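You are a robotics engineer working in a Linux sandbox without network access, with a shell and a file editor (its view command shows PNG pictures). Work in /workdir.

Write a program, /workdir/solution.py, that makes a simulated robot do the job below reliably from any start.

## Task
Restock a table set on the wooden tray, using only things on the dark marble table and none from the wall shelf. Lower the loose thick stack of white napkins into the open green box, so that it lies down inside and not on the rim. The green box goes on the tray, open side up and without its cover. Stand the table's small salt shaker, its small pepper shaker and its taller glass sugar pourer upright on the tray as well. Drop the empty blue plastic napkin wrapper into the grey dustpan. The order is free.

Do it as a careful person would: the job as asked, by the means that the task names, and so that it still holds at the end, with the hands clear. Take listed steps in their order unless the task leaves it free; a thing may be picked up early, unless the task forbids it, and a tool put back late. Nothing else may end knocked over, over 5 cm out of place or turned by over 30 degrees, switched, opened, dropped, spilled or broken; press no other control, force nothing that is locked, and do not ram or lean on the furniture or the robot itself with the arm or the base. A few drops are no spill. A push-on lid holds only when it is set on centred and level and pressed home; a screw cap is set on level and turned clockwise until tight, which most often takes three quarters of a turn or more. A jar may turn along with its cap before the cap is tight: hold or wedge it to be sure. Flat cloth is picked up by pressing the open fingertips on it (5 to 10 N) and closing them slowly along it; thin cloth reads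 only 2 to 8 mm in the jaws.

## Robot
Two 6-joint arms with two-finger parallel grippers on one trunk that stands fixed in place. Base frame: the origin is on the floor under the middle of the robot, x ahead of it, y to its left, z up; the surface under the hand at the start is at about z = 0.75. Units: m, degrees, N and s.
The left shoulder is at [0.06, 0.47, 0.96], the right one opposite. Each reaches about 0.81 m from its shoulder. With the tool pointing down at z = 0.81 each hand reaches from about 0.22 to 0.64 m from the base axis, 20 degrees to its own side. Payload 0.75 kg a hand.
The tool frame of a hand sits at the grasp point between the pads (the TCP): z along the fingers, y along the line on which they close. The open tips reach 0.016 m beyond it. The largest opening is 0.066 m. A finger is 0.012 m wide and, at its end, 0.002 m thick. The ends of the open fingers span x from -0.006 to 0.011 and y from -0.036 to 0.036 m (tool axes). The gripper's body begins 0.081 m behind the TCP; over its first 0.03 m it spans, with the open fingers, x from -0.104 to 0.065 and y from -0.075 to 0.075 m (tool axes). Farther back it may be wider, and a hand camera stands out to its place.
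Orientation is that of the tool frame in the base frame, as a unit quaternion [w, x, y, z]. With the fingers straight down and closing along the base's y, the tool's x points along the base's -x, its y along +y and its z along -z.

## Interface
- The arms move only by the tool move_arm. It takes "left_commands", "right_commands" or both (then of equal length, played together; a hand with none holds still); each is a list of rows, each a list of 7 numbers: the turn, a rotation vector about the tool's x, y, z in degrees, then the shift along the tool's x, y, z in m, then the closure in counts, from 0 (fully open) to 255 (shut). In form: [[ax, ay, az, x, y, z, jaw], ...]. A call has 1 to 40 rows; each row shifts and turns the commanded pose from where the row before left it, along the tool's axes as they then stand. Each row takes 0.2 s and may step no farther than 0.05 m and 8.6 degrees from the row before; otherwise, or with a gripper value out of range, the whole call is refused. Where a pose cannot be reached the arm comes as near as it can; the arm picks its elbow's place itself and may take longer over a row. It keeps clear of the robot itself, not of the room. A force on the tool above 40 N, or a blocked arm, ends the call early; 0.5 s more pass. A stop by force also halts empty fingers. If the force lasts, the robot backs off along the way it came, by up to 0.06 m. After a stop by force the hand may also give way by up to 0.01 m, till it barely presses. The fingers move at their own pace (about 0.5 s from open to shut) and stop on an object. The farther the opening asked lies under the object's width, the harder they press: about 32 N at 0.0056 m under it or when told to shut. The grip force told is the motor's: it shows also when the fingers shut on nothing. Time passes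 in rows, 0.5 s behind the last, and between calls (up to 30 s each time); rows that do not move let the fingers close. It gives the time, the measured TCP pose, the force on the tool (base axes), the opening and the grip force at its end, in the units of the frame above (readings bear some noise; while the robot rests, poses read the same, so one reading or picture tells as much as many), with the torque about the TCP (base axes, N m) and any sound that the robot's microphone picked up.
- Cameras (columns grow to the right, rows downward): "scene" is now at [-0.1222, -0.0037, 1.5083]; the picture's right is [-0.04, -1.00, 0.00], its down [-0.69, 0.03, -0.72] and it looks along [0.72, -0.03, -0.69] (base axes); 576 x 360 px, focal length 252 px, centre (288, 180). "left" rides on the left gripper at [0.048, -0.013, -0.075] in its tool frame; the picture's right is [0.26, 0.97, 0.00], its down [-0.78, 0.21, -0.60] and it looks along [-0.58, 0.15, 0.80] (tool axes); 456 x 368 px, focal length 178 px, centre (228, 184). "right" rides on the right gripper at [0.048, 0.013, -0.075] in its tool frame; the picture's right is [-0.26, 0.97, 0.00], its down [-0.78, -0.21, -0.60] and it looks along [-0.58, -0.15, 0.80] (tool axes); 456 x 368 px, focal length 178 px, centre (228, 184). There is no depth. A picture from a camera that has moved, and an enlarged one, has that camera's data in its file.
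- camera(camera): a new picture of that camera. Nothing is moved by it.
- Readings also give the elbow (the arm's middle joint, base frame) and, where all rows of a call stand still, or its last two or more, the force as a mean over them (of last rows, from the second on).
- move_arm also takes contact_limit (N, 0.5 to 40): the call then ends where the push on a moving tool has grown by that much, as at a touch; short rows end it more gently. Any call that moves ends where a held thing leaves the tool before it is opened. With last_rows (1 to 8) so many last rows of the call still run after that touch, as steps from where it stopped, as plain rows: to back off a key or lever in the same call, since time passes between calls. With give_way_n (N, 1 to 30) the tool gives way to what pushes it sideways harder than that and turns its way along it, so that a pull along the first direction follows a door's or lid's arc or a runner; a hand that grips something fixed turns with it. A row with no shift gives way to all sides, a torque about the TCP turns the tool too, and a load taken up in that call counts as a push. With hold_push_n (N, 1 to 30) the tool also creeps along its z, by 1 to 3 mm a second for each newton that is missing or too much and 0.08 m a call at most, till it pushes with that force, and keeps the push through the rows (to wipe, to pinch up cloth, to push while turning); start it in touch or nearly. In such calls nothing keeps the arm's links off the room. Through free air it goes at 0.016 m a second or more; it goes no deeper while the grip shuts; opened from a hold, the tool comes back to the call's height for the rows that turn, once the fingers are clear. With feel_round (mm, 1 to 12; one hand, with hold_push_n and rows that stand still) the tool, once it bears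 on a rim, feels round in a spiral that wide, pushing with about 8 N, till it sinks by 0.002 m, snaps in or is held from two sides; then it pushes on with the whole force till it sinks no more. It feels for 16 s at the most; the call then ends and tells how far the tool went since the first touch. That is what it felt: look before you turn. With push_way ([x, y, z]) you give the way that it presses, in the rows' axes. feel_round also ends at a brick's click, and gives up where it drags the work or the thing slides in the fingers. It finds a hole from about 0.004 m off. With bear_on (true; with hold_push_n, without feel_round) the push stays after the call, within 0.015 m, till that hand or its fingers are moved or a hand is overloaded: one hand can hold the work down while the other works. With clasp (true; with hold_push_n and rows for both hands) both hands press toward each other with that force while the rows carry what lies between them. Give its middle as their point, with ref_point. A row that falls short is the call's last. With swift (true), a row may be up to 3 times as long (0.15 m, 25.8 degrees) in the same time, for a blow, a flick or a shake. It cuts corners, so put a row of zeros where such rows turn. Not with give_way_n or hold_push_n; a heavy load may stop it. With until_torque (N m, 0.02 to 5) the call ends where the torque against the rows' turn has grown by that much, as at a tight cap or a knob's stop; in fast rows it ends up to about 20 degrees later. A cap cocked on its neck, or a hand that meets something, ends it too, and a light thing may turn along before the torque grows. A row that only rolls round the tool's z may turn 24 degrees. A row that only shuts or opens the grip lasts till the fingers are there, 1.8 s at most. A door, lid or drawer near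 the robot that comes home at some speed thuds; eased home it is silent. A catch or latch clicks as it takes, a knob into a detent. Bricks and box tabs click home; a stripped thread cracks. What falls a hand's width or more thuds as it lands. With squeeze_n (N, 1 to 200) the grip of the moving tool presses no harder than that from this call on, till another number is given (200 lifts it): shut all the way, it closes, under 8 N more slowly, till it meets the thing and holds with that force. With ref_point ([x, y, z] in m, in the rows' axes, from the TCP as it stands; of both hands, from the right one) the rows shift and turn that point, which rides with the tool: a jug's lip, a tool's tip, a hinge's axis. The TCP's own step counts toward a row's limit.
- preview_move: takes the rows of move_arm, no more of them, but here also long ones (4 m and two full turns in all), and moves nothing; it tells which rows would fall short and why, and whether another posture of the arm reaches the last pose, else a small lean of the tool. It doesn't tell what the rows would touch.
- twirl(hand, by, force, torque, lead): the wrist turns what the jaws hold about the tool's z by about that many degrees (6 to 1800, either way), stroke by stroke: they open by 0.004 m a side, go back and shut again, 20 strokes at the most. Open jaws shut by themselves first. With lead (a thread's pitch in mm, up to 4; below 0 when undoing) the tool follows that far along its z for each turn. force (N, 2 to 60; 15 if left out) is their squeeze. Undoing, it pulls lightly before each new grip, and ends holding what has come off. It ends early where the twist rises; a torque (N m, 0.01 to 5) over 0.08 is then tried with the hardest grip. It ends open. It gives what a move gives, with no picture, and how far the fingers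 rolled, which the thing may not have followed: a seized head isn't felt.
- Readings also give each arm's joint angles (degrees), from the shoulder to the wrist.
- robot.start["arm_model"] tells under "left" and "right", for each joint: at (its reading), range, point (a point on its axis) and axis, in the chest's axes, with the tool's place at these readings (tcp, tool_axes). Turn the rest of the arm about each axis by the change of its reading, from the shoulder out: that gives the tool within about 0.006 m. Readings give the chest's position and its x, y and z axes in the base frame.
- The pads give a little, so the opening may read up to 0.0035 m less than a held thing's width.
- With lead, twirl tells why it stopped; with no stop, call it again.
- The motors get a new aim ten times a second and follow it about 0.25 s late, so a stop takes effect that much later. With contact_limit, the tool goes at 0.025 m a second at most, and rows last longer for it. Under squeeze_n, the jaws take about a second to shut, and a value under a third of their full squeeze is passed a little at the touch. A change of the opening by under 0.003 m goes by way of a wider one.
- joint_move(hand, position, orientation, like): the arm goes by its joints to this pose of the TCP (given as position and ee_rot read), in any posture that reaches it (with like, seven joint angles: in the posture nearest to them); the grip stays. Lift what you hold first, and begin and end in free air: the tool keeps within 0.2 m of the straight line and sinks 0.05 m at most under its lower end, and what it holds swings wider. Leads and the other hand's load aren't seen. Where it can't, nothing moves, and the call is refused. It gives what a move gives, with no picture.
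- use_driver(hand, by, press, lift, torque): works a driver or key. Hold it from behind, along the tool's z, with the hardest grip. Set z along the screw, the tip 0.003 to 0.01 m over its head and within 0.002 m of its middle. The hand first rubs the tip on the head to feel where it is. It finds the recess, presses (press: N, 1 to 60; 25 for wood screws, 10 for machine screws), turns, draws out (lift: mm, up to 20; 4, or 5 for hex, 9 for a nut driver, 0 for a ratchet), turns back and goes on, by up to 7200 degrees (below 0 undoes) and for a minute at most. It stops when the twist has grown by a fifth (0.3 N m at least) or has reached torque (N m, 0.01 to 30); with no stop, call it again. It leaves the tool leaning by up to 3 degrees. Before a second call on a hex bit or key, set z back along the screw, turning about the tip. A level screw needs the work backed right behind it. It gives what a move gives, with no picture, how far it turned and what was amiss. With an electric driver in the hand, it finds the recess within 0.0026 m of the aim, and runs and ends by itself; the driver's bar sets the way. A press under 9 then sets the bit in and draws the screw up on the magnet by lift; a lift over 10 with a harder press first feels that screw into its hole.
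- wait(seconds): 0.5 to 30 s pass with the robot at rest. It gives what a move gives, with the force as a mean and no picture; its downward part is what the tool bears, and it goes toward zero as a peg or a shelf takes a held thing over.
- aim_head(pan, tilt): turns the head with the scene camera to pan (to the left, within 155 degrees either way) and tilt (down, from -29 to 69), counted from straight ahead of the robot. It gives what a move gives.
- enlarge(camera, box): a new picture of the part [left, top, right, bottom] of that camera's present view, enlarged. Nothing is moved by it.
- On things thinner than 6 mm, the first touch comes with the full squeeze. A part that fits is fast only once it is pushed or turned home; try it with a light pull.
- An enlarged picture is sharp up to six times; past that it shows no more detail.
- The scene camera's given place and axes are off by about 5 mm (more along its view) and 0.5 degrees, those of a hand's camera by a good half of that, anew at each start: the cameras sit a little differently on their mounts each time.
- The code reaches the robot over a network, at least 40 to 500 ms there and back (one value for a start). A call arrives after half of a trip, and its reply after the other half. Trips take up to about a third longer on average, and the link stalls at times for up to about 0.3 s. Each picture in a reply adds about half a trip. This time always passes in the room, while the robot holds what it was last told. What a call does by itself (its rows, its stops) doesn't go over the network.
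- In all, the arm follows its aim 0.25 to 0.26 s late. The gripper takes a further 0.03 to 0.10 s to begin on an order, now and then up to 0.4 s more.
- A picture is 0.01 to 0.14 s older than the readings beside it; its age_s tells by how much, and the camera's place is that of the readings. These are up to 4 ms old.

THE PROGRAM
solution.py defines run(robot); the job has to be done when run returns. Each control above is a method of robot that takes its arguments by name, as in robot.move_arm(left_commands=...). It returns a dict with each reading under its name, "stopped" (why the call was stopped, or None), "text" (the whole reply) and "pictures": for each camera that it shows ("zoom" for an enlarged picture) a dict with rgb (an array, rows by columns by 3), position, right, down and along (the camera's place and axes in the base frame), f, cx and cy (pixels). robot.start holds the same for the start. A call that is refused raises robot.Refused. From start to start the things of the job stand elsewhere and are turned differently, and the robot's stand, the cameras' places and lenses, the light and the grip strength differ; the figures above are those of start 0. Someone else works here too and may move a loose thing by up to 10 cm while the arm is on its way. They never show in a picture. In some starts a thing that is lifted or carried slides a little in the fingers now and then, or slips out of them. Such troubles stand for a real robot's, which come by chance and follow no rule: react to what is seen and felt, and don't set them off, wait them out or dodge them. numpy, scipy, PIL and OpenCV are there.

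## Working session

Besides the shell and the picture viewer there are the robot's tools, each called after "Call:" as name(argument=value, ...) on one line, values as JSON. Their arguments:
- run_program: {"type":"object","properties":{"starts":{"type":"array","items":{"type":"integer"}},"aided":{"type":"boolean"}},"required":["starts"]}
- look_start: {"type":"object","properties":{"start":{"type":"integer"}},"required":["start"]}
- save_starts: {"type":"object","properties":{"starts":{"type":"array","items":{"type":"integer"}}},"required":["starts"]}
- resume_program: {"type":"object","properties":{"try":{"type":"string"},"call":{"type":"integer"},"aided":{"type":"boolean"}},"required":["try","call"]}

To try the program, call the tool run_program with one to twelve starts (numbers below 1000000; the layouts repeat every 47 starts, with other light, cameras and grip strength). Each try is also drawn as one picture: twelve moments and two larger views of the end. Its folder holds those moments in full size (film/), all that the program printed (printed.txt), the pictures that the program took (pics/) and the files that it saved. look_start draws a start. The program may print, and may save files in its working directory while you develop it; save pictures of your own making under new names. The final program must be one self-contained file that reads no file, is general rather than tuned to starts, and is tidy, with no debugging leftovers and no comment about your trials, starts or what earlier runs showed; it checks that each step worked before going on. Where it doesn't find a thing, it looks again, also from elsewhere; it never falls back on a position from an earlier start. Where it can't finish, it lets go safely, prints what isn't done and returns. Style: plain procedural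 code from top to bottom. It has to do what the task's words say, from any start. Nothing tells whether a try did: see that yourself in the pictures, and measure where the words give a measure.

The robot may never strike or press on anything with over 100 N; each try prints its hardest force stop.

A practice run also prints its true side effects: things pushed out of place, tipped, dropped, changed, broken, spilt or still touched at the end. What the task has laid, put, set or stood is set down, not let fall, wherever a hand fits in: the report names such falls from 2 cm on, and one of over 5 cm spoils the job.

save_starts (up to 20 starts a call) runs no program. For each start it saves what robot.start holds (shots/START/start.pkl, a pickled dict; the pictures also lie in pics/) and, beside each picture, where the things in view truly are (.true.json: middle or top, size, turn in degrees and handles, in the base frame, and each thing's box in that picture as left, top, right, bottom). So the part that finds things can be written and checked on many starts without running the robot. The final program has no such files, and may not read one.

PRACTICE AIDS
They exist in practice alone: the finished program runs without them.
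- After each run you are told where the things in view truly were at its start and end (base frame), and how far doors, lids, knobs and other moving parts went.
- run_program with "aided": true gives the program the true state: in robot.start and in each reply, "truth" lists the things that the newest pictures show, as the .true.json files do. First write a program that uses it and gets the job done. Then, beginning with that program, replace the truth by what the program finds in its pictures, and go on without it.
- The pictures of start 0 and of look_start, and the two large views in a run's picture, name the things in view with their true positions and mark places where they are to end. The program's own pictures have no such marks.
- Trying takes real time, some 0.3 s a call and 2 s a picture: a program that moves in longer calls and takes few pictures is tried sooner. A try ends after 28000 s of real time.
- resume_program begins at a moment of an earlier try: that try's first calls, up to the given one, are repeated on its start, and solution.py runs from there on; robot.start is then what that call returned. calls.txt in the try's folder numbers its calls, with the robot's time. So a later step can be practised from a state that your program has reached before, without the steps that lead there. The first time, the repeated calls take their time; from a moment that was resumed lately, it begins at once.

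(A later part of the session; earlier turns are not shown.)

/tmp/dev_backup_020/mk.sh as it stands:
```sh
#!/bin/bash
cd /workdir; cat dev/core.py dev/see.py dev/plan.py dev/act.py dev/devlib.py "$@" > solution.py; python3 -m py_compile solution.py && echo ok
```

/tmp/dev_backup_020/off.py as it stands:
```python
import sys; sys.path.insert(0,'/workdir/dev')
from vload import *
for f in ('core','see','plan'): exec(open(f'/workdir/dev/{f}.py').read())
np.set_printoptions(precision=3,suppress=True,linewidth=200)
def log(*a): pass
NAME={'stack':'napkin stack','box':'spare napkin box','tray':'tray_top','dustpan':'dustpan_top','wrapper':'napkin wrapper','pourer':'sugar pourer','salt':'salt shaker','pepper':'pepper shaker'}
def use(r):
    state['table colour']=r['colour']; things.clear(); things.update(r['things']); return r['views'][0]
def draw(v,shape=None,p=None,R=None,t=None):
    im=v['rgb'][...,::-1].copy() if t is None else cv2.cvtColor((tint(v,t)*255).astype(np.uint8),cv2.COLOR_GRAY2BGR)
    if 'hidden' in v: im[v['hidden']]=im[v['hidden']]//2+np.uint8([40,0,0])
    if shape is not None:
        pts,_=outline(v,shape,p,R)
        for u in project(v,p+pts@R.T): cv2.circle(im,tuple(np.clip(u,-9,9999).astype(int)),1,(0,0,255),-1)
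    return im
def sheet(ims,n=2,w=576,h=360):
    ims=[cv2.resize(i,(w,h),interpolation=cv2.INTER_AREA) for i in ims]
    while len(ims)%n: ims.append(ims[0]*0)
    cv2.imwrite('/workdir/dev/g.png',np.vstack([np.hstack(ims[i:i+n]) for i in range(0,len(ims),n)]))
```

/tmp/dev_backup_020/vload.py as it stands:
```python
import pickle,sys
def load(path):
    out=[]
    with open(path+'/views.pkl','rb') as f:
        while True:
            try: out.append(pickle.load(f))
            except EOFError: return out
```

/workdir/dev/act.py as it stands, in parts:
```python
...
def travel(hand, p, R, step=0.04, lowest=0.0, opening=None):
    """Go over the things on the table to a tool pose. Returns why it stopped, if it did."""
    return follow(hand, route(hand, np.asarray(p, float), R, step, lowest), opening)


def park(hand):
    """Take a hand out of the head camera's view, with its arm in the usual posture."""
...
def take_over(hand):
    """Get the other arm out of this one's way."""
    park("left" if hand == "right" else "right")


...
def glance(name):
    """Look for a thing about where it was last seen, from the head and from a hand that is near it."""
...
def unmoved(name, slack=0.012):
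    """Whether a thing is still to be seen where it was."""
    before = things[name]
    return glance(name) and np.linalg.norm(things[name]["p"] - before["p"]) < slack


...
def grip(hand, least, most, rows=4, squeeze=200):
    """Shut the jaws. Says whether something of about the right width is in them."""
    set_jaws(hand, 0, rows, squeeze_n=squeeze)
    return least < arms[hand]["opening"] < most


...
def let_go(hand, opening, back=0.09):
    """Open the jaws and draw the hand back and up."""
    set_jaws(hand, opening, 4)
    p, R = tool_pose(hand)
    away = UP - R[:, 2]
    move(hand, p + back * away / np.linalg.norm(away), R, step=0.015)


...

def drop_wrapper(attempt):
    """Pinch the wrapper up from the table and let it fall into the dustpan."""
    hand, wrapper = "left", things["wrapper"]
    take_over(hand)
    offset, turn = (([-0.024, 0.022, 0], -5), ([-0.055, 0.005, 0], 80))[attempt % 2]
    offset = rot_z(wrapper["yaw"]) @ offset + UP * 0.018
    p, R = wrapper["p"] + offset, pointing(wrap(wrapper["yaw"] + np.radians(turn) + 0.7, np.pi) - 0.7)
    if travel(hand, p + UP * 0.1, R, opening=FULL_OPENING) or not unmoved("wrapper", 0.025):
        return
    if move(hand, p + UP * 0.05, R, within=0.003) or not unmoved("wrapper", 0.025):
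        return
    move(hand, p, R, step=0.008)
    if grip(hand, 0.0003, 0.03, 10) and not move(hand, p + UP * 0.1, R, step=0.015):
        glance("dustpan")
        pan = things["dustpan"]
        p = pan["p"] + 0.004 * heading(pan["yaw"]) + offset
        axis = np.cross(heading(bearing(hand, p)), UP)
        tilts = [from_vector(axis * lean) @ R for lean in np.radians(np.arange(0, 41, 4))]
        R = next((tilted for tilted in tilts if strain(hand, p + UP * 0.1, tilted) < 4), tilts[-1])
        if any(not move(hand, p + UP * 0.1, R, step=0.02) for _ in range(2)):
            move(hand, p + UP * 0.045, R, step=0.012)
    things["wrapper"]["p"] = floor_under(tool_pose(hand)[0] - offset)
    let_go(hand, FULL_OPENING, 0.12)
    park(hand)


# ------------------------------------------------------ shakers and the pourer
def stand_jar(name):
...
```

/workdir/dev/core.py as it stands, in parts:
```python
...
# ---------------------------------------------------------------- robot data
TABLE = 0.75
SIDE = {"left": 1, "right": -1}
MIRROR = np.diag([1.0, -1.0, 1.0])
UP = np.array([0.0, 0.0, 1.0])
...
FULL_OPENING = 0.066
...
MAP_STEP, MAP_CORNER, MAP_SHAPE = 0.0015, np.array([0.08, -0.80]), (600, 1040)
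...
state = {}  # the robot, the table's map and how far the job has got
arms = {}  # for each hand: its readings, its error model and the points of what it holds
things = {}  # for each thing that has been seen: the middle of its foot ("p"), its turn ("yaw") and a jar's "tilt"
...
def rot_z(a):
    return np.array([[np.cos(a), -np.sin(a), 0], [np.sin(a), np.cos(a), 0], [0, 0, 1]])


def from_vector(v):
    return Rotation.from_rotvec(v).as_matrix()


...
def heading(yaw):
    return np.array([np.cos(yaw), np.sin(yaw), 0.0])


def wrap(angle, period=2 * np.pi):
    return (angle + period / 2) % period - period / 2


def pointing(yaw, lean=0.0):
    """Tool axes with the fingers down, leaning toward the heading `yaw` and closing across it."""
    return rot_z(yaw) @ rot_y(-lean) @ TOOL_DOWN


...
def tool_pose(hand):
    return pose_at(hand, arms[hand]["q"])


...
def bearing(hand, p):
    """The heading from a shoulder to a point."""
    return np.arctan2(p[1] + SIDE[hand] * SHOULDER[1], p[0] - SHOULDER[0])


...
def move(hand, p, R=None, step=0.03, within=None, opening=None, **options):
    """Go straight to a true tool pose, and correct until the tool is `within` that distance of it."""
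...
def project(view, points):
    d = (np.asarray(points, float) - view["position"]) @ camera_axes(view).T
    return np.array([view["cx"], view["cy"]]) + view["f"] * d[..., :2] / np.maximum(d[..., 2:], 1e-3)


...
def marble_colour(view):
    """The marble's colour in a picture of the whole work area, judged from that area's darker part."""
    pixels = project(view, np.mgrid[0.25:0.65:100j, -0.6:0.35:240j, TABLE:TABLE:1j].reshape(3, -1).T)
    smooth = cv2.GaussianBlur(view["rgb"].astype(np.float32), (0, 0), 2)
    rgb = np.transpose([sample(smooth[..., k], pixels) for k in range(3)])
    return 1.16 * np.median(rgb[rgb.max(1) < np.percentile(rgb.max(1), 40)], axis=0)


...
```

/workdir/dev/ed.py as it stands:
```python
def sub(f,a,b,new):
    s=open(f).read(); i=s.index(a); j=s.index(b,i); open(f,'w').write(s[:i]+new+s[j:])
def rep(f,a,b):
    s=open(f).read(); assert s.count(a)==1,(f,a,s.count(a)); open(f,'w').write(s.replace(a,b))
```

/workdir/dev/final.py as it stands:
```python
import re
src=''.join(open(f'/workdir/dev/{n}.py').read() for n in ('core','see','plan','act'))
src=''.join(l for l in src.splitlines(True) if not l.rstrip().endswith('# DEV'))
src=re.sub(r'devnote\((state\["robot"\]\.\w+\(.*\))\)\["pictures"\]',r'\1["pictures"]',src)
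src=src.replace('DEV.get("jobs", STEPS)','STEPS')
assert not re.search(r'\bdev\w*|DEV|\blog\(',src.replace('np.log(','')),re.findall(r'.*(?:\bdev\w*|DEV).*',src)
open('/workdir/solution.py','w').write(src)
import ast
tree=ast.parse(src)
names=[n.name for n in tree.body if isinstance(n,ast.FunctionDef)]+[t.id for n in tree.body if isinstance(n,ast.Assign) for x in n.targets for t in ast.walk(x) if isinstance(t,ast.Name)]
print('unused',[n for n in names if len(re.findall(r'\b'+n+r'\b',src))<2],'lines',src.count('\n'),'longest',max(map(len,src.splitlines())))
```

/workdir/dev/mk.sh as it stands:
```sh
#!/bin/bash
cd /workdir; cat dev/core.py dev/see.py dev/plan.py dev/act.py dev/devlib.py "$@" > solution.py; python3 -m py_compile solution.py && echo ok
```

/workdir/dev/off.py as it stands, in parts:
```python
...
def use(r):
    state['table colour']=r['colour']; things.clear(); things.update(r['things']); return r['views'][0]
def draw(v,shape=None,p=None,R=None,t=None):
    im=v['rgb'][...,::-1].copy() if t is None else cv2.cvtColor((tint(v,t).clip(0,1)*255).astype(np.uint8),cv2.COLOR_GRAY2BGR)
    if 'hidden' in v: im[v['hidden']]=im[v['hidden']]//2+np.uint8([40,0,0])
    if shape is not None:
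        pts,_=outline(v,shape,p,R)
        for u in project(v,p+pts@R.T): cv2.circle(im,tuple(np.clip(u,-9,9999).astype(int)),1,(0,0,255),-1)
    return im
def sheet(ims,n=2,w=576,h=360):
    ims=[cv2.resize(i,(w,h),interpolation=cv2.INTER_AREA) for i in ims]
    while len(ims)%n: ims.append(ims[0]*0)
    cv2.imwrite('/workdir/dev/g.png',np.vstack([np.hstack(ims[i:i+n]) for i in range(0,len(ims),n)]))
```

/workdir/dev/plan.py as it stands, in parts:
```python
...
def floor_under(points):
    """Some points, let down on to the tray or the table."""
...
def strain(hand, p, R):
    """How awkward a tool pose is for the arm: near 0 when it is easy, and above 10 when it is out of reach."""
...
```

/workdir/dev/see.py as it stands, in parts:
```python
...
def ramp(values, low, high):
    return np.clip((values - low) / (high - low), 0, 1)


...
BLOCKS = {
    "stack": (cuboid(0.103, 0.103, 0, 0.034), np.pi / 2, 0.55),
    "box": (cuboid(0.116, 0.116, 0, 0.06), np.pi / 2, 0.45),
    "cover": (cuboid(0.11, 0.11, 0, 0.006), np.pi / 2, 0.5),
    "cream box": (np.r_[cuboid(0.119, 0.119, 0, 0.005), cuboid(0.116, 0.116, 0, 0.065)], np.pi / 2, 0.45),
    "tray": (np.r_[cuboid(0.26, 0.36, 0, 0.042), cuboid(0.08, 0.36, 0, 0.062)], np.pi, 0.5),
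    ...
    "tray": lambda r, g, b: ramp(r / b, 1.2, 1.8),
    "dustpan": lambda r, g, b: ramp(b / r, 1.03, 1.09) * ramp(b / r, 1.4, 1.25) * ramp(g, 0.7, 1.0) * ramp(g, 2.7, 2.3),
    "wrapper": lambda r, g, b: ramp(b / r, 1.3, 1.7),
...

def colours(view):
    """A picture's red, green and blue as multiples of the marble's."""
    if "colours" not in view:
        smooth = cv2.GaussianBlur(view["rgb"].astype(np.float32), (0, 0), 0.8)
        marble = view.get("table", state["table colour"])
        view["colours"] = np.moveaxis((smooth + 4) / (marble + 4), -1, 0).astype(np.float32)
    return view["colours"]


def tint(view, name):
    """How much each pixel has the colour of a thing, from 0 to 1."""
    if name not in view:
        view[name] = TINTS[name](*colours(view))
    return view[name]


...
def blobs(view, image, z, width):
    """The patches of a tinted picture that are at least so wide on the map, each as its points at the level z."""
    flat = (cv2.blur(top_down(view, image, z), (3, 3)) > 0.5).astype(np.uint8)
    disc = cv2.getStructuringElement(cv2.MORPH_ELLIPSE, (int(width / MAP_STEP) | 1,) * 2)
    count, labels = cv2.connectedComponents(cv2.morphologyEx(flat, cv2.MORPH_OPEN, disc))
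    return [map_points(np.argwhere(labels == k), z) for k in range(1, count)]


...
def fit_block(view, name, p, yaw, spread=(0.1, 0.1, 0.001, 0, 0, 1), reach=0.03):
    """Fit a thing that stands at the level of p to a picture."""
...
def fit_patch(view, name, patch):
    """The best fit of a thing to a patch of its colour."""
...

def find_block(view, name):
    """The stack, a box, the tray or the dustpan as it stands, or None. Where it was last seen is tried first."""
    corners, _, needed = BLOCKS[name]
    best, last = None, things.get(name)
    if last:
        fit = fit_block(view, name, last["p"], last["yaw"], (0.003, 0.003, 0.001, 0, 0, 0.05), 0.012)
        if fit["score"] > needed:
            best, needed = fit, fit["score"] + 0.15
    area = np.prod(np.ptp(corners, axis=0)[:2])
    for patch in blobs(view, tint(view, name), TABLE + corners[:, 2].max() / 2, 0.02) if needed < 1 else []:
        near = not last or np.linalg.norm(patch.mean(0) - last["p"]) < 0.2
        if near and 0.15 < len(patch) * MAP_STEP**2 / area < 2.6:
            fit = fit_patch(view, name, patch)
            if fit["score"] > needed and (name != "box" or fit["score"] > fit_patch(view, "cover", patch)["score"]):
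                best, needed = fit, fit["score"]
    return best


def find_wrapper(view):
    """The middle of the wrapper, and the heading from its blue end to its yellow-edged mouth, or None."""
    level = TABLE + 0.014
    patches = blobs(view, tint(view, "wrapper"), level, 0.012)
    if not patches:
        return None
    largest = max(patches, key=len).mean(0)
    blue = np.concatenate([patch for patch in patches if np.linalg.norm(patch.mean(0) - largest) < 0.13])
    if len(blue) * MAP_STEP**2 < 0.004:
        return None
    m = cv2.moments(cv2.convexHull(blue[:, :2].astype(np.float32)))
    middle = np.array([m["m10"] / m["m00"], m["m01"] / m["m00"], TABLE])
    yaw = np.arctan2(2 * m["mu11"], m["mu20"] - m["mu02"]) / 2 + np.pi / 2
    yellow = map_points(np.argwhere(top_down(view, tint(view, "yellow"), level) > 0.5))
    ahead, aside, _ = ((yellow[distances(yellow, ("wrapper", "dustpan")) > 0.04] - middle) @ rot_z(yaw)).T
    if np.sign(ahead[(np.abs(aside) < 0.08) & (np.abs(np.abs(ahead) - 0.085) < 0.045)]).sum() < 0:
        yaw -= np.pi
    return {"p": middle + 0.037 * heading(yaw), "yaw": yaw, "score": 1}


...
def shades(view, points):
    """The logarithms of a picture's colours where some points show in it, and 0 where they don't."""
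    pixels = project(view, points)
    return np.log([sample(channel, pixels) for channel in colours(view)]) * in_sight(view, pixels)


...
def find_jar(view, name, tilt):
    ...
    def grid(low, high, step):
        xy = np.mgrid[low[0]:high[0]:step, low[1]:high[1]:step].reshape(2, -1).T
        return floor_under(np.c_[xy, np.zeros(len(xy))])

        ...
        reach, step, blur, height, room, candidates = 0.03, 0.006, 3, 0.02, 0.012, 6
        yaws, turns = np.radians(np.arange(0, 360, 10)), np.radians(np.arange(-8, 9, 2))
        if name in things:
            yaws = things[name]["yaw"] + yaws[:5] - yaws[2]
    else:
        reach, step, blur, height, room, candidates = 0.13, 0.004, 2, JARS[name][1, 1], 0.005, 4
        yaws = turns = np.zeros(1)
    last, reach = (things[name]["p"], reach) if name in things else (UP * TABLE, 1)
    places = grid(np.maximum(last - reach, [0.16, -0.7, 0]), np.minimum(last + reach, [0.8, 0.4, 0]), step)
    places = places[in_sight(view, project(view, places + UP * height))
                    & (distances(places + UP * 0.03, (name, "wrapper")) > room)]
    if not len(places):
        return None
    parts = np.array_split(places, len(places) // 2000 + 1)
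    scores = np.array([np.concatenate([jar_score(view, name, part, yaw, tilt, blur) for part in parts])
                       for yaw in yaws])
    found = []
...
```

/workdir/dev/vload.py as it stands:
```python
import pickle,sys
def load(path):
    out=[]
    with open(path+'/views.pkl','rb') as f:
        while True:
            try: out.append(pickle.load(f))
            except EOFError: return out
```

```bash
cd /workdir; cat > /tmp/v.py <<'E'
exec(open('/workdir/dev/off.py').read())
import glob
F={f.split('start')[1][:-4]:f for f in sorted(glob.glob('/tmp/sv/*.pkl'))}
rows=[];ims=[]
for k,f in F.items():
    r=pickle.load(open(f,'rb')); v=use(r); state['table colour']=marble_colour(v); t=r['truth']['dustpan_top']
    pts=np.array(t['top'])+np.mgrid[-.04:.04:8j,-.09:.09:12j,0:0:1j].reshape(3,-1).T
    c=np.median(np.exp(shades(v,pts)),axis=1)
    wall=np.array(t['top'])+(np.mgrid[-.085:-.085:1j,-.1:.1:20j,.015:.035:4j].reshape(3,-1).T)@rot_z(np.radians(t['yaw'])).T
    w=np.median(np.exp(shades(v,wall)),axis=1)
    rows.append([c[2]/c[0],c[1],w[2]/w[0],w[1]])
    if k in('3','486'):
        print(k,r['colour'],state['table colour'],np.round(rows[-1],2))
        u=project(v,t['top']).astype(int); sl=np.s_[max(u[1]-200,0):u[1]+160,max(u[0]-330,0):u[0]+330]
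        ims+=[draw(v)[sl],draw(v,t='dustpan')[sl]]
print(np.percentile(rows,[0,10,50,90,100],axis=0))
sheet(ims,2,520,284)
E
python3 /tmp/v.py
```

```text
3 [80.325 86.791 83.822] [81.641 86.365 82.083] [1.17 1.55 1.16 1.12]
486 [132.267 114.554 105.468] [90.132 73.714 58.823] [1.18 1.55 1.15 1.12]
[[1.131 1.547 1.115 1.069]
 [1.135 1.56  1.122 1.103]
 [1.148 1.583 1.134 1.126]
 [1.158 1.615 1.152 1.152]
 [1.179 1.709 1.181 1.37 ]]
```

View /workdir/dev/g.png

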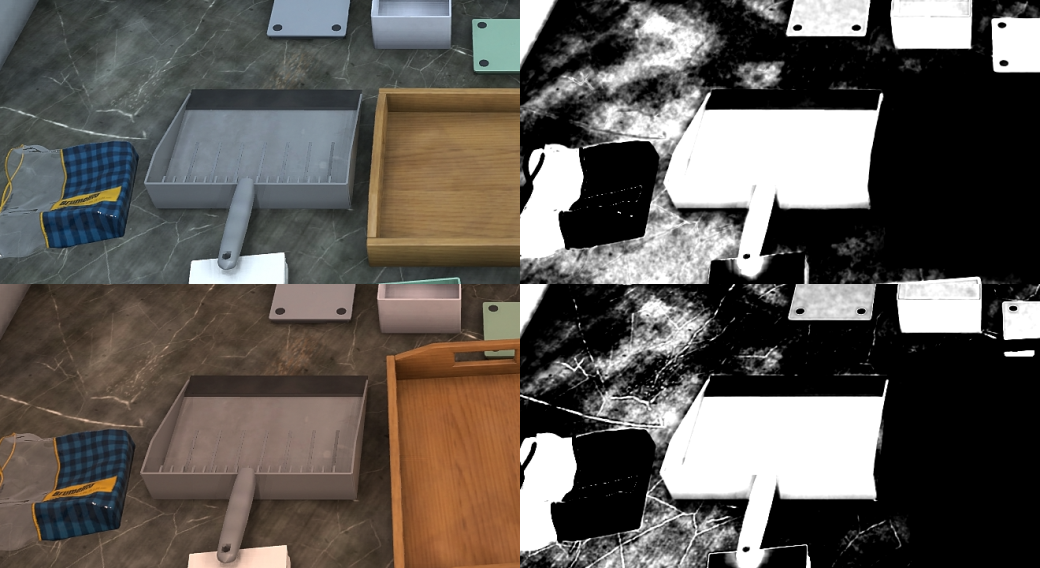

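```bash
cd /workdir; python3 - <<'E'
import sys; sys.path.insert(0,'dev')
from ed import *
c,s,p,a=['dev/%s.py'%n for n in ('core','see','plan','act')]
rep(s,'ramp(b / r, 1.03, 1.09) * ramp(b / r, 1.4, 1.25)','ramp(b / r, 1.07, 1.12) * ramp(b / r, 1.4, 1.25)')
sub(s,'def find_block(','def find_wrapper(','''def find_block(view, name):
    """The stack, a box, the tray or the dustpan as it stands, or None. Where it was last seen is tried first."""
    corners, _, needed = BLOCKS[name]
    best, last = None, things.get(name)
    if last:
        fit = fit_block(view, name, last["p"], last["yaw"], (0.003, 0.003, 0.001, 0, 0, 0.05), 0.012)
        if fit["score"] > needed:
            best, needed = fit, fit["score"] + 0.15
    needed, size = max(needed, 0.5), np.ptp(corners, axis=0)[:2]
    for patch in blobs(view, tint(view, name), TABLE + corners[:, 2].max() / 2, 0.02) if needed < 1 else []:
        near = not last or np.linalg.norm(patch.mean(0) - last["p"]) < 0.2
        if near and 0.15 < len(patch) * MAP_STEP**2 / size.prod() < 2.6:
            fit = fit_patch(view, name, patch)
            on_table = fit["p"][0] - size.min() / 2 > TABLE_EDGE
            if on_table and fit["score"] > needed:
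                if name != "box" or fit["score"] > fit_patch(view, "cover", patch)["score"]:
                    best, needed = fit, fit["score"]
    return best


''')
rep(c,'TABLE = 0.75\n','TABLE, TABLE_EDGE = 0.75, 0.16\n')
rep(s,'np.maximum(last - reach, [0.16, -0.7, 0])','np.maximum(last - reach, [TABLE_EDGE, -0.7, 0])')
sub(a,'def drop_wrapper(','# ------------------------------------------------------ shakers','''def over_dustpan(hand, offset, R):
    """Take the wrapper to just over the dustpan, leaning the hand out if that is far. Says whether it got there."""
    glance("dustpan")
    pan = things["dustpan"]
    p = pan["p"] + 0.002 * heading(pan["yaw"]) + offset
    axis = np.cross(heading(bearing(hand, p)), UP)
    tilts = [from_vector(axis * lean) @ R for lean in np.radians(np.arange(0, 41, 4))]
    R = next((tilted for tilted in tilts if strain(hand, p + UP * 0.1, tilted) < 4), tilts[-1])
    if strain(hand, p + UP * 0.045, R) > 10 or all(move(hand, p + UP * 0.1, R, step=0.02) for _ in range(2)):
        return False
    move(hand, p + UP * 0.045, R, step=0.012)
    return True


def drop_wrapper(attempt):
    """Pinch the wrapper up from the table and let it fall into the dustpan."""
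    hand, wrapper = "left", things["wrapper"]
    take_over(hand)
    offset, turn = (([-0.024, 0.022, 0], -5), ([-0.055, 0.005, 0], 80))[attempt % 2]
    offset = rot_z(wrapper["yaw"]) @ offset + UP * 0.018
    p, R = wrapper["p"] + offset, pointing(wrap(wrapper["yaw"] + np.radians(turn) + 0.7, np.pi) - 0.7)
    if travel(hand, p + UP * 0.1, R, opening=FULL_OPENING) or not unmoved("wrapper", 0.025):
        return
    if move(hand, p + UP * 0.05, R, within=0.003) or not unmoved("wrapper", 0.025):
        return
    move(hand, p, R, step=0.008)
    if grip(hand, 0.0003, 0.03, 10) and not move(hand, p + UP * 0.1, R, step=0.015):
        if not over_dustpan(hand, offset, R) and arms[hand]["opening"] > 0.0002:
            travel(hand, p + UP * 0.02, R, 0.02, p[2] + 0.1)
    things["wrapper"]["p"] = floor_under(tool_pose(hand)[0] - offset)
    let_go(hand, FULL_OPENING, 0.12)
    park(hand)


''')
E
timeout 280 python3 dev/t_survey.py '[1,1,1]' 1 2>&1 | grep -v wrapper | tail; timeout 130 python3 dev/t_survey.py '[1.35,1.1,.85]' 4 2>&1 | tail; timeout 130 python3 dev/t_survey.py '[.85,1.1,1.35]' 4 2>&1 | tail
```

```text
tray 51 score [0.77 0.94 0.98] [('482', 0.99, 19.0), ('490', 0.94, 16.0)]
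dustpan 51 score [0.61 0.79 0.87] [('18', 0.83, 17.0), ('22', 0.84, 18.0), ('24', 0.87, 16.0), ('470', 0.84, 17.0), ('482', 0.92, 18.0)]
stack 51 score [0.79 0.82 0.96] [('482', 0.8, 17.0)]
box 51 score [0.89 0.97 1.  ] [('482', 1.0, 17.0)]
cream box 51 score [0.61 0.66 0.79] [('482', 0.8, 21.0)]
tray 13 score [0.79 0.92 0.99] []
dustpan 13 score [0.72 0.74 0.87] [('18', 0.86, 17.0), ('470', 0.84, 17.0)]
stack 13 score [0.   0.57 0.6 ] [('10', 0.6, 501.0), ('21', 0.59, 508.0), ('25', 0.59, 495.0), ('3', 0.57, 507.0), ('475', 0.6, 508.0), ('486', 0.0, nan), ('491', 0.57, 494.0)]
box 13 score [1. 1. 1.] []
cream box 13 score [0.   0.51 0.64] [('3', 0.51, 4.0), ('475', 0.52, 6.0), ('486', 0.0, nan)]
wrapper 13 score [1. 1. 1.] [('18', 1.0, 19.0), ('25', 1.0, 17.0), ('470', 1.0, 21.0), ('486', 1.0, 1110.0)]
tray 13 score [0.77 0.78 0.92] []
dustpan 13 score [0.   0.64 0.81] [('18', 0.78, 16.0), ('3', 0.0, nan), ('470', 0.79, 16.0)]
stack 13 score [0.89 0.91 0.96] []
box 13 score [0.88 0.9  1.  ] []
cream box 13 score [0.   0.11 0.71] [('25', 0.0, nan), ('29', 0.0, nan), ('3', 0.53, 3.0), ('486', 0.53, 7.0)]
wrapper 13 score [1. 1. 1.] [('18', 1.0, 19.0), ('25', 1.0, 16.0), ('470', 1.0, 21.0)]
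```

```bash
cd /workdir; python3 - <<'E'
import sys; sys.path.insert(0,'dev')
from ed import *
c,s,p,a=['dev/%s.py'%n for n in ('core','see','plan','act')]
sub(s,'def colours(','def tint(','''def colours(view):
    """A picture's red, green and blue as multiples of the marble's. An overexposed one counts as the highest."""
    if "colours" not in view:
        smooth = cv2.GaussianBlur(view["rgb"].astype(np.float32), (0, 0), 0.8)
        ratios = ((smooth + 4) / (view.get("table", state["table colour"]) + 4)).astype(np.float32)
        view["colours"] = np.moveaxis(np.where(smooth > 246, ratios.max(2, keepdims=True), ratios), -1, 0)
    return view["colours"]


''')
sub(s,'    needed, size = max(needed, 0.5)','def find_wrapper(','''    needed, size = max(needed, 0.5), np.ptp(corners, axis=0)[:2]
    for width in (0.02, 0.06) if needed < 1 else ():
        for patch in blobs(view, tint(view, name), TABLE + corners[:, 2].max() / 2, width):
            near = not last or np.linalg.norm(patch.mean(0) - last["p"]) < 0.2
            if near and 0.15 < len(patch) * MAP_STEP**2 / size.prod() < 2.6:
                fit = fit_patch(view, name, patch)
                if TABLE_EDGE + size.min() / 2 < fit["p"][0] < FAR_LIMIT and fit["score"] > needed:
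                    if name != "box" or fit["score"] > fit_patch(view, "cover", patch)["score"]:
                        best, needed = fit, fit["score"]
        if best:
            break
    return best


''')
rep(c,'TABLE, TABLE_EDGE = 0.75, 0.16\n','TABLE, TABLE_EDGE, FAR_LIMIT = 0.75, 0.16, 0.8\n')
rep(s,'''    places = grid(np.maximum(last - reach, [TABLE_EDGE, -0.7, 0]), np.minimum(last + reach, [0.8, 0.4, 0]), step)''','''    places = grid(np.maximum(last - reach, [TABLE_EDGE, -0.7, 0]), np.minimum(last + reach, [FAR_LIMIT, 0.4, 0]), step)''')
E
for g in '[1.35,1.1,.85]' '[.85,1.1,1.35]' '[.7,.7,.7]' '[1.,1.3,1.]'; do echo $g; timeout 140 python3 dev/t_survey.py $g 4 2>&1 | grep -v 'tray\|^box' | tail -5; done
```

```text
[1.35,1.1,.85]
dustpan 13 score [0.72 0.74 0.87] [('18', 0.86, 17.0), ('470', 0.84, 17.0)]
stack 13 score [0.89 0.9  0.96] []
cream box 13 score [0.63 0.66 0.79] []
wrapper 13 score [1. 1. 1.] [('18', 1.0, 19.0), ('25', 1.0, 17.0), ('470', 1.0, 21.0)]
[.85,1.1,1.35]
dustpan 13 score [0.63 0.66 0.83] [('18', 0.78, 16.0), ('470', 0.79, 16.0)]
stack 13 score [0.89 0.91 0.96] []
cream box 13 score [0.   0.   0.71] [('25', 0.0, nan), ('29', 0.0, nan), ('3', 0.0, nan), ('486', 0.53, 7.0)]
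wrapper 13 score [1. 1. 1.] [('18', 1.0, 19.0), ('25', 1.0, 16.0), ('470', 1.0, 21.0)]
[.7,.7,.7]
dustpan 13 score [0.73 0.76 0.88] [('18', 0.88, 17.0), ('470', 0.83, 17.0)]
stack 13 score [0.89 0.91 0.96] []
cream box 13 score [0.64 0.66 0.78] []
wrapper 13 score [1. 1. 1.] [('18', 1.0, 19.0), ('25', 1.0, 17.0), ('470', 1.0, 21.0)]
[1.,1.3,1.]
dustpan 13 score [0.73 0.74 0.84] [('18', 0.8, 17.0), ('470', 0.8, 17.0)]
stack 13 score [0.   0.   0.91] [('25', 0.0, nan), ('29', 0.0, nan), ('60', 0.0, nan), ('491', 0.0, nan), ('496', 0.0, nan)]
cream box 13 score [0.6  0.62 0.76] []
wrapper 13 score [1. 1. 1.] [('18', 1.0, 19.0), ('25', 1.0, 17.0), ('470', 1.0, 21.0)]
```

```bash
cd /workdir; python3 - <<'E'
import sys; sys.path.insert(0,'dev')
from ed import *
c,s,p,a=['dev/%s.py'%n for n in ('core','see','plan','act')]
sub(s,'def colours(','def tint(','''def colours(view):
    """A picture's red, green and blue as multiples of the marble's. Overexposed red counts as the highest of them."""
    if "colours" not in view:
        smooth = cv2.GaussianBlur(view["rgb"].astype(np.float32), (0, 0), 0.8)
        ratios = np.moveaxis((smooth + 4) / (view.get("table", state["table colour"]) + 4), -1, 0).astype(np.float32)
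        ratios[0] = np.where(smooth[..., 0] > 246, ratios.max(0), ratios[0])
        view["colours"] = ratios
    return view["colours"]


''')
E
for g in '[1.35,1.1,.85]' '[.85,1.1,1.35]' '[1.,1.3,1.]' '[1.3,1.3,1.3]'; do echo $g; timeout 140 python3 dev/t_survey.py $g 4 2>&1 | grep -v 'tray\|^box\|wrapper' | tail -5; done
```

```text
[1.35,1.1,.85]
dustpan 13 score [0.72 0.74 0.87] [('18', 0.86, 17.0), ('470', 0.84, 17.0)]
stack 13 score [0.89 0.9  0.96] []
cream box 13 score [0.63 0.66 0.79] []
[.85,1.1,1.35]
dustpan 13 score [0.63 0.66 0.83] [('18', 0.78, 16.0), ('470', 0.79, 16.0)]
stack 13 score [0.89 0.91 0.96] []
cream box 13 score [0.   0.11 0.71] [('25', 0.0, nan), ('29', 0.0, nan), ('3', 0.53, 3.0), ('486', 0.53, 7.0)]
[1.,1.3,1.]
dustpan 13 score [0.73 0.74 0.84] [('18', 0.8, 17.0), ('470', 0.8, 17.0)]
stack 13 score [0.89 0.9  0.96] []
cream box 13 score [0.6  0.62 0.76] []
[1.3,1.3,1.3]
dustpan 13 score [0.74 0.77 0.87] [('18', 0.84, 17.0), ('470', 0.84, 17.0)]
stack 13 score [0.89 0.9  0.97] []
cream box 13 score [0.59 0.64 0.73] []
```

```bash
cd /workdir; timeout 570 python3 dev/t_survey.py '[1,1,1]' 2 all 2>&1 | tail -9 | cut -c1-260
```

```text
tray 26 score [0.77 0.92 0.98] []
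dustpan 26 score [0.61 0.78 0.88] [('18', 0.83, 17.0), ('470', 0.84, 17.0)]
stack 26 score [0.81 0.86 0.96] []
box 26 score [0.89 0.99 1.  ] []
cream box 26 score [0.62 0.66 0.79] []
wrapper 26 score [1. 1. 1.] [('18', 1.0, 19.0), ('15', 1.0, 19.0), ('25', 1.0, 17.0), ('470', 1.0, 20.0), ('493', 1.0, 17.0)]
pourer 26 score [0.58 0.6  0.63] []
salt 26 score [0.61 0.63 0.67] []
pepper 26 score [0.47 0.57 0.61] [('25', 0.47, 9.0)]
```

```bash
cd /workdir; grep -B3 -A2 '^\[59\]' runs/035_start491/log.txt | cut -c1-200; python3 dev/final.py; bash dev/mk.sh
```

```text
locate right surprise [-2.6  1.1 -2.7] [-0.2  0.4 -0.3] sd [0.7 1.1 1. ]
[57] found tray head [ 0.553 -0.045  0.75 ] -0 s=0.96 vs truth [-7. -5.] -0.4
[58] t=105.9 r p=[ 0.6194 -0.1047  0.9128] err=[ -0.1  -3.5 -13.7] rot=1.6 F=[27. 19. -6.] open=0.0528 grip=33.4 
[59] t=107.0 r p=[ 0.6184 -0.1021  0.9106] err=[ -1.1  -0.9 -15.9] rot=1.0 F=[-1. -1. -3.] open=0.0528 grip=32.5 STOP stopped in row 2 (right hand): the force on the tool passed its limit at 40 N (the
[60] t=109.0 r p=[ 0.6223 -0.101   0.884 ] err=[2.7 0.2 5.4] rot=0.7 F=[16.  9. 11.] open=0.0528 grip=32.9 
[61] t=110.0 r p=[ 0.6218 -0.1009  0.884 ] err=[2.2 0.3 5.4] rot=0.8 F=[17. 11. 11.] open=0.0528 grip=32.9 
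unused [] lines 1601 longest 120
ok
```

Call:
save_starts(starts=[940,941,942,943,944,945,946,947,948,949,950,951,952,953,954,955,956,957,958,959])

```text
shots/940: start.pkl, pics/000_scene.true.json, pics/000_right.true.json, pics/000_left.true.json
shots/941: start.pkl, pics/000_scene.true.json, pics/000_right.true.json, pics/000_left.true.json
shots/942: start.pkl, pics/000_scene.true.json, pics/000_right.true.json, pics/000_left.true.json
shots/943: start.pkl, pics/000_scene.true.json, pics/000_right.true.json, pics/000_left.true.json
shots/944: start.pkl, pics/000_scene.true.json, pics/000_right.true.json, pics/000_left.true.json
shots/945: start.pkl, pics/000_scene.true.json, pics/000_right.true.json, pics/000_left.true.json
shots/946: start.pkl, pics/000_scene.true.json, pics/000_right.true.json, pics/000_left.true.json
shots/947: start.pkl, pics/000_scene.true.json, pics/000_right.true.json, pics/000_left.true.json
shots/948: start.pkl, pics/000_scene.true.json, pics/000_right.true.json, pics/000_left.true.json
shots/949: start.pkl, pics/000_scene.true.json, pics/000_right.true.json, pics/000_left.true.json
shots/950: start.pkl, pics/000_scene.true.json, pics/000_right.true.json, pics/000_left.true.json
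shots/951: start.pkl, pics/000_scene.true.json, pics/000_right.true.json, pics/000_left.true.json
shots/952: start.pkl, pics/000_scene.true.json, pics/000_right.true.json, pics/000_left.true.json
shots/953: start.pkl, pics/000_scene.true.json, pics/000_right.true.json, pics/000_left.true.json
shots/954: start.pkl, pics/000_scene.true.json, pics/000_right.true.json, pics/000_left.true.json
shots/955: start.pkl, pics/000_scene.true.json, pics/000_right.true.json, pics/000_left.true.json
shots/956: start.pkl, pics/000_scene.true.json, pics/000_right.true.json, pics/000_left.true.json
shots/957: start.pkl, pics/000_scene.true.json, pics/000_right.true.json, pics/000_left.true.json
shots/958: start.pkl, pics/000_scene.true.json, pics/000_right.true.json, pics/000_left.true.json
shots/959: start.pkl, pics/000_scene.true.json, pics/000_right.true.json, pics/000_left.true.json
```

Call:
save_starts(starts=[960,961,962,963,964,965,966,967,968,969,987,988,989,990,991,992,993,994,995,996])

```text
shots/960: start.pkl, pics/000_scene.true.json, pics/000_right.true.json, pics/000_left.true.json
shots/961: start.pkl, pics/000_scene.true.json, pics/000_right.true.json, pics/000_left.true.json
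shots/962: start.pkl, pics/000_scene.true.json, pics/000_right.true.json, pics/000_left.true.json
shots/963: start.pkl, pics/000_scene.true.json, pics/000_right.true.json, pics/000_left.true.json
shots/964: start.pkl, pics/000_scene.true.json, pics/000_right.true.json, pics/000_left.true.json
shots/965: start.pkl, pics/000_scene.true.json, pics/000_right.true.json, pics/000_left.true.json
shots/966: start.pkl, pics/000_scene.true.json, pics/000_right.true.json, pics/000_left.true.json
shots/967: start.pkl, pics/000_scene.true.json, pics/000_right.true.json, pics/000_left.true.json
shots/968: start.pkl, pics/000_scene.true.json, pics/000_right.true.json, pics/000_left.true.json
shots/969: start.pkl, pics/000_scene.true.json, pics/000_right.true.json, pics/000_left.true.json
shots/987: start.pkl, pics/000_scene.true.json, pics/000_right.true.json, pics/000_left.true.json
shots/988: start.pkl, pics/000_scene.true.json, pics/000_right.true.json, pics/000_left.true.json
shots/989: start.pkl, pics/000_scene.true.json, pics/000_right.true.json, pics/000_left.true.json
shots/990: start.pkl, pics/000_scene.true.json, pics/000_right.true.json, pics/000_left.true.json
shots/991: start.pkl, pics/000_scene.true.json, pics/000_right.true.json, pics/000_left.true.json
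shots/992: start.pkl, pics/000_scene.true.json, pics/000_right.true.json, pics/000_left.true.json
shots/993: start.pkl, pics/000_scene.true.json, pics/000_right.true.json, pics/000_left.true.json
shots/994: start.pkl, pics/000_scene.true.json, pics/000_right.true.json, pics/000_left.true.json
shots/995: start.pkl, pics/000_scene.true.json, pics/000_right.true.json, pics/000_left.true.json
shots/996: start.pkl, pics/000_scene.true.json, pics/000_right.true.json, pics/000_left.true.json
```

Call:
save_starts(starts=[997,998,999,1000,1001,1002,1003,1004,1005,1006,1007,1008,1009,1010,1011,1012,1013,1014,1015,1016])

```text
shots/997: start.pkl, pics/000_scene.true.json, pics/000_right.true.json, pics/000_left.true.json
shots/998: start.pkl, pics/000_scene.true.json, pics/000_right.true.json, pics/000_left.true.json
shots/999: start.pkl, pics/000_scene.true.json, pics/000_right.true.json, pics/000_left.true.json
shots/1000: start.pkl, pics/000_scene.true.json, pics/000_right.true.json, pics/000_left.true.json
shots/1001: start.pkl, pics/000_scene.true.json, pics/000_right.true.json, pics/000_left.true.json
shots/1002: start.pkl, pics/000_scene.true.json, pics/000_right.true.json, pics/000_left.true.json
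shots/1003: start.pkl, pics/000_scene.true.json, pics/000_right.true.json, pics/000_left.true.json
shots/1004: start.pkl, pics/000_scene.true.json, pics/000_right.true.json, pics/000_left.true.json
shots/1005: start.pkl, pics/000_scene.true.json, pics/000_right.true.json, pics/000_left.true.json
shots/1006: start.pkl, pics/000_scene.true.json, pics/000_right.true.json, pics/000_left.true.json
shots/1007: start.pkl, pics/000_scene.true.json, pics/000_right.true.json, pics/000_left.true.json
shots/1008: start.pkl, pics/000_scene.true.json, pics/000_right.true.json, pics/000_left.true.json
shots/1009: start.pkl, pics/000_scene.true.json, pics/000_right.true.json, pics/000_left.true.json
shots/1010: start.pkl, pics/000_scene.true.json, pics/000_right.true.json, pics/000_left.true.json
shots/1011: start.pkl, pics/000_scene.true.json, pics/000_right.true.json, pics/000_left.true.json
shots/1012: start.pkl, pics/000_scene.true.json, pics/000_right.true.json, pics/000_left.true.json
shots/1013: start.pkl, pics/000_scene.true.json, pics/000_right.true.json, pics/000_left.true.json
shots/1014: start.pkl, pics/000_scene.true.json, pics/000_right.true.json, pics/000_left.true.json
shots/1015: start.pkl, pics/000_scene.true.json, pics/000_right.true.json, pics/000_left.true.json
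shots/1016: start.pkl, pics/000_scene.true.json, pics/000_right.true.json, pics/000_left.true.json
```

```bash
cd /workdir; cat > /tmp/v.py <<'E'
exec(open('/workdir/dev/off.py').read())
rows=[]
for n in [*range(940,970),*range(987,1017)]:
    s=pickle.load(open(f'shots/{n}/start.pkl','rb')); P=s['pictures']; row=[n]
    for cam in('scene','left','right'):
        im=P[cam]['rgb'].astype(np.float32); c=im.reshape(-1,3); c=np.median(c[(c.mean(1)>25)&(c.mean(1)<200)],0)
        g=im.mean(2); hp=g-cv2.GaussianBlur(g,(0,0),1.0)
        row+=[c[0]/c[2],c.mean(),np.median(np.abs(hp)),np.percentile(np.abs(hp),99.5)]
    rows.append(row)
A=np.array(rows,float)
for j,name in enumerate([f'{c} {q}' for c in('scene','left','right') for q in('r/b','bright','grain','sharp')],1):
    o=A[:,j].argsort(); print(name,'low',[(int(A[i,0]),round(A[i,j],2).item()) for i in o[:2]],'med',round(np.median(A[:,j]),2),'high',[(int(A[i,0]),round(A[i,j],2).item()) for i in o[-2:]])
E
python3 /tmp/v.py
```

```text
scene r/b low [(945, 0.9), (990, 0.91)] med 1.04 high [(942, 1.18), (1002, 1.2)]
scene bright low [(943, 58.0), (949, 60.0)] med 79.67 high [(965, 112.0), (953, 112.33)]
scene grain low [(957, 0.57), (966, 0.59)] med 0.65 high [(945, 0.77), (996, 0.82)]
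scene sharp low [(964, 23.05), (999, 23.92)] med 41.85 high [(944, 57.03), (996, 60.5)]
left r/b low [(952, 0.86), (943, 0.93)] med 1.09 high [(1003, 1.26), (956, 1.26)]
left bright low [(993, 60.33), (999, 65.0)] med 76.67 high [(942, 88.67), (960, 89.67)]
left grain low [(993, 0.52), (996, 0.53)] med 0.63 high [(951, 0.77), (960, 0.8)]
left sharp low [(996, 10.58), (993, 11.08)] med 28.54 high [(991, 52.76), (965, 53.75)]
right r/b low [(1011, 0.96), (1005, 0.96)] med 1.12 high [(942, 1.21), (1004, 1.25)]
right bright low [(1009, 63.33), (1013, 67.33)] med 77.5 high [(987, 89.33), (1012, 92.0)]
right grain low [(990, 0.56), (956, 0.57)] med 0.71 high [(997, 0.83), (1010, 0.87)]
right sharp low [(966, 13.21), (995, 13.38)] med 28.05 high [(946, 57.08), (958, 58.39)]
```

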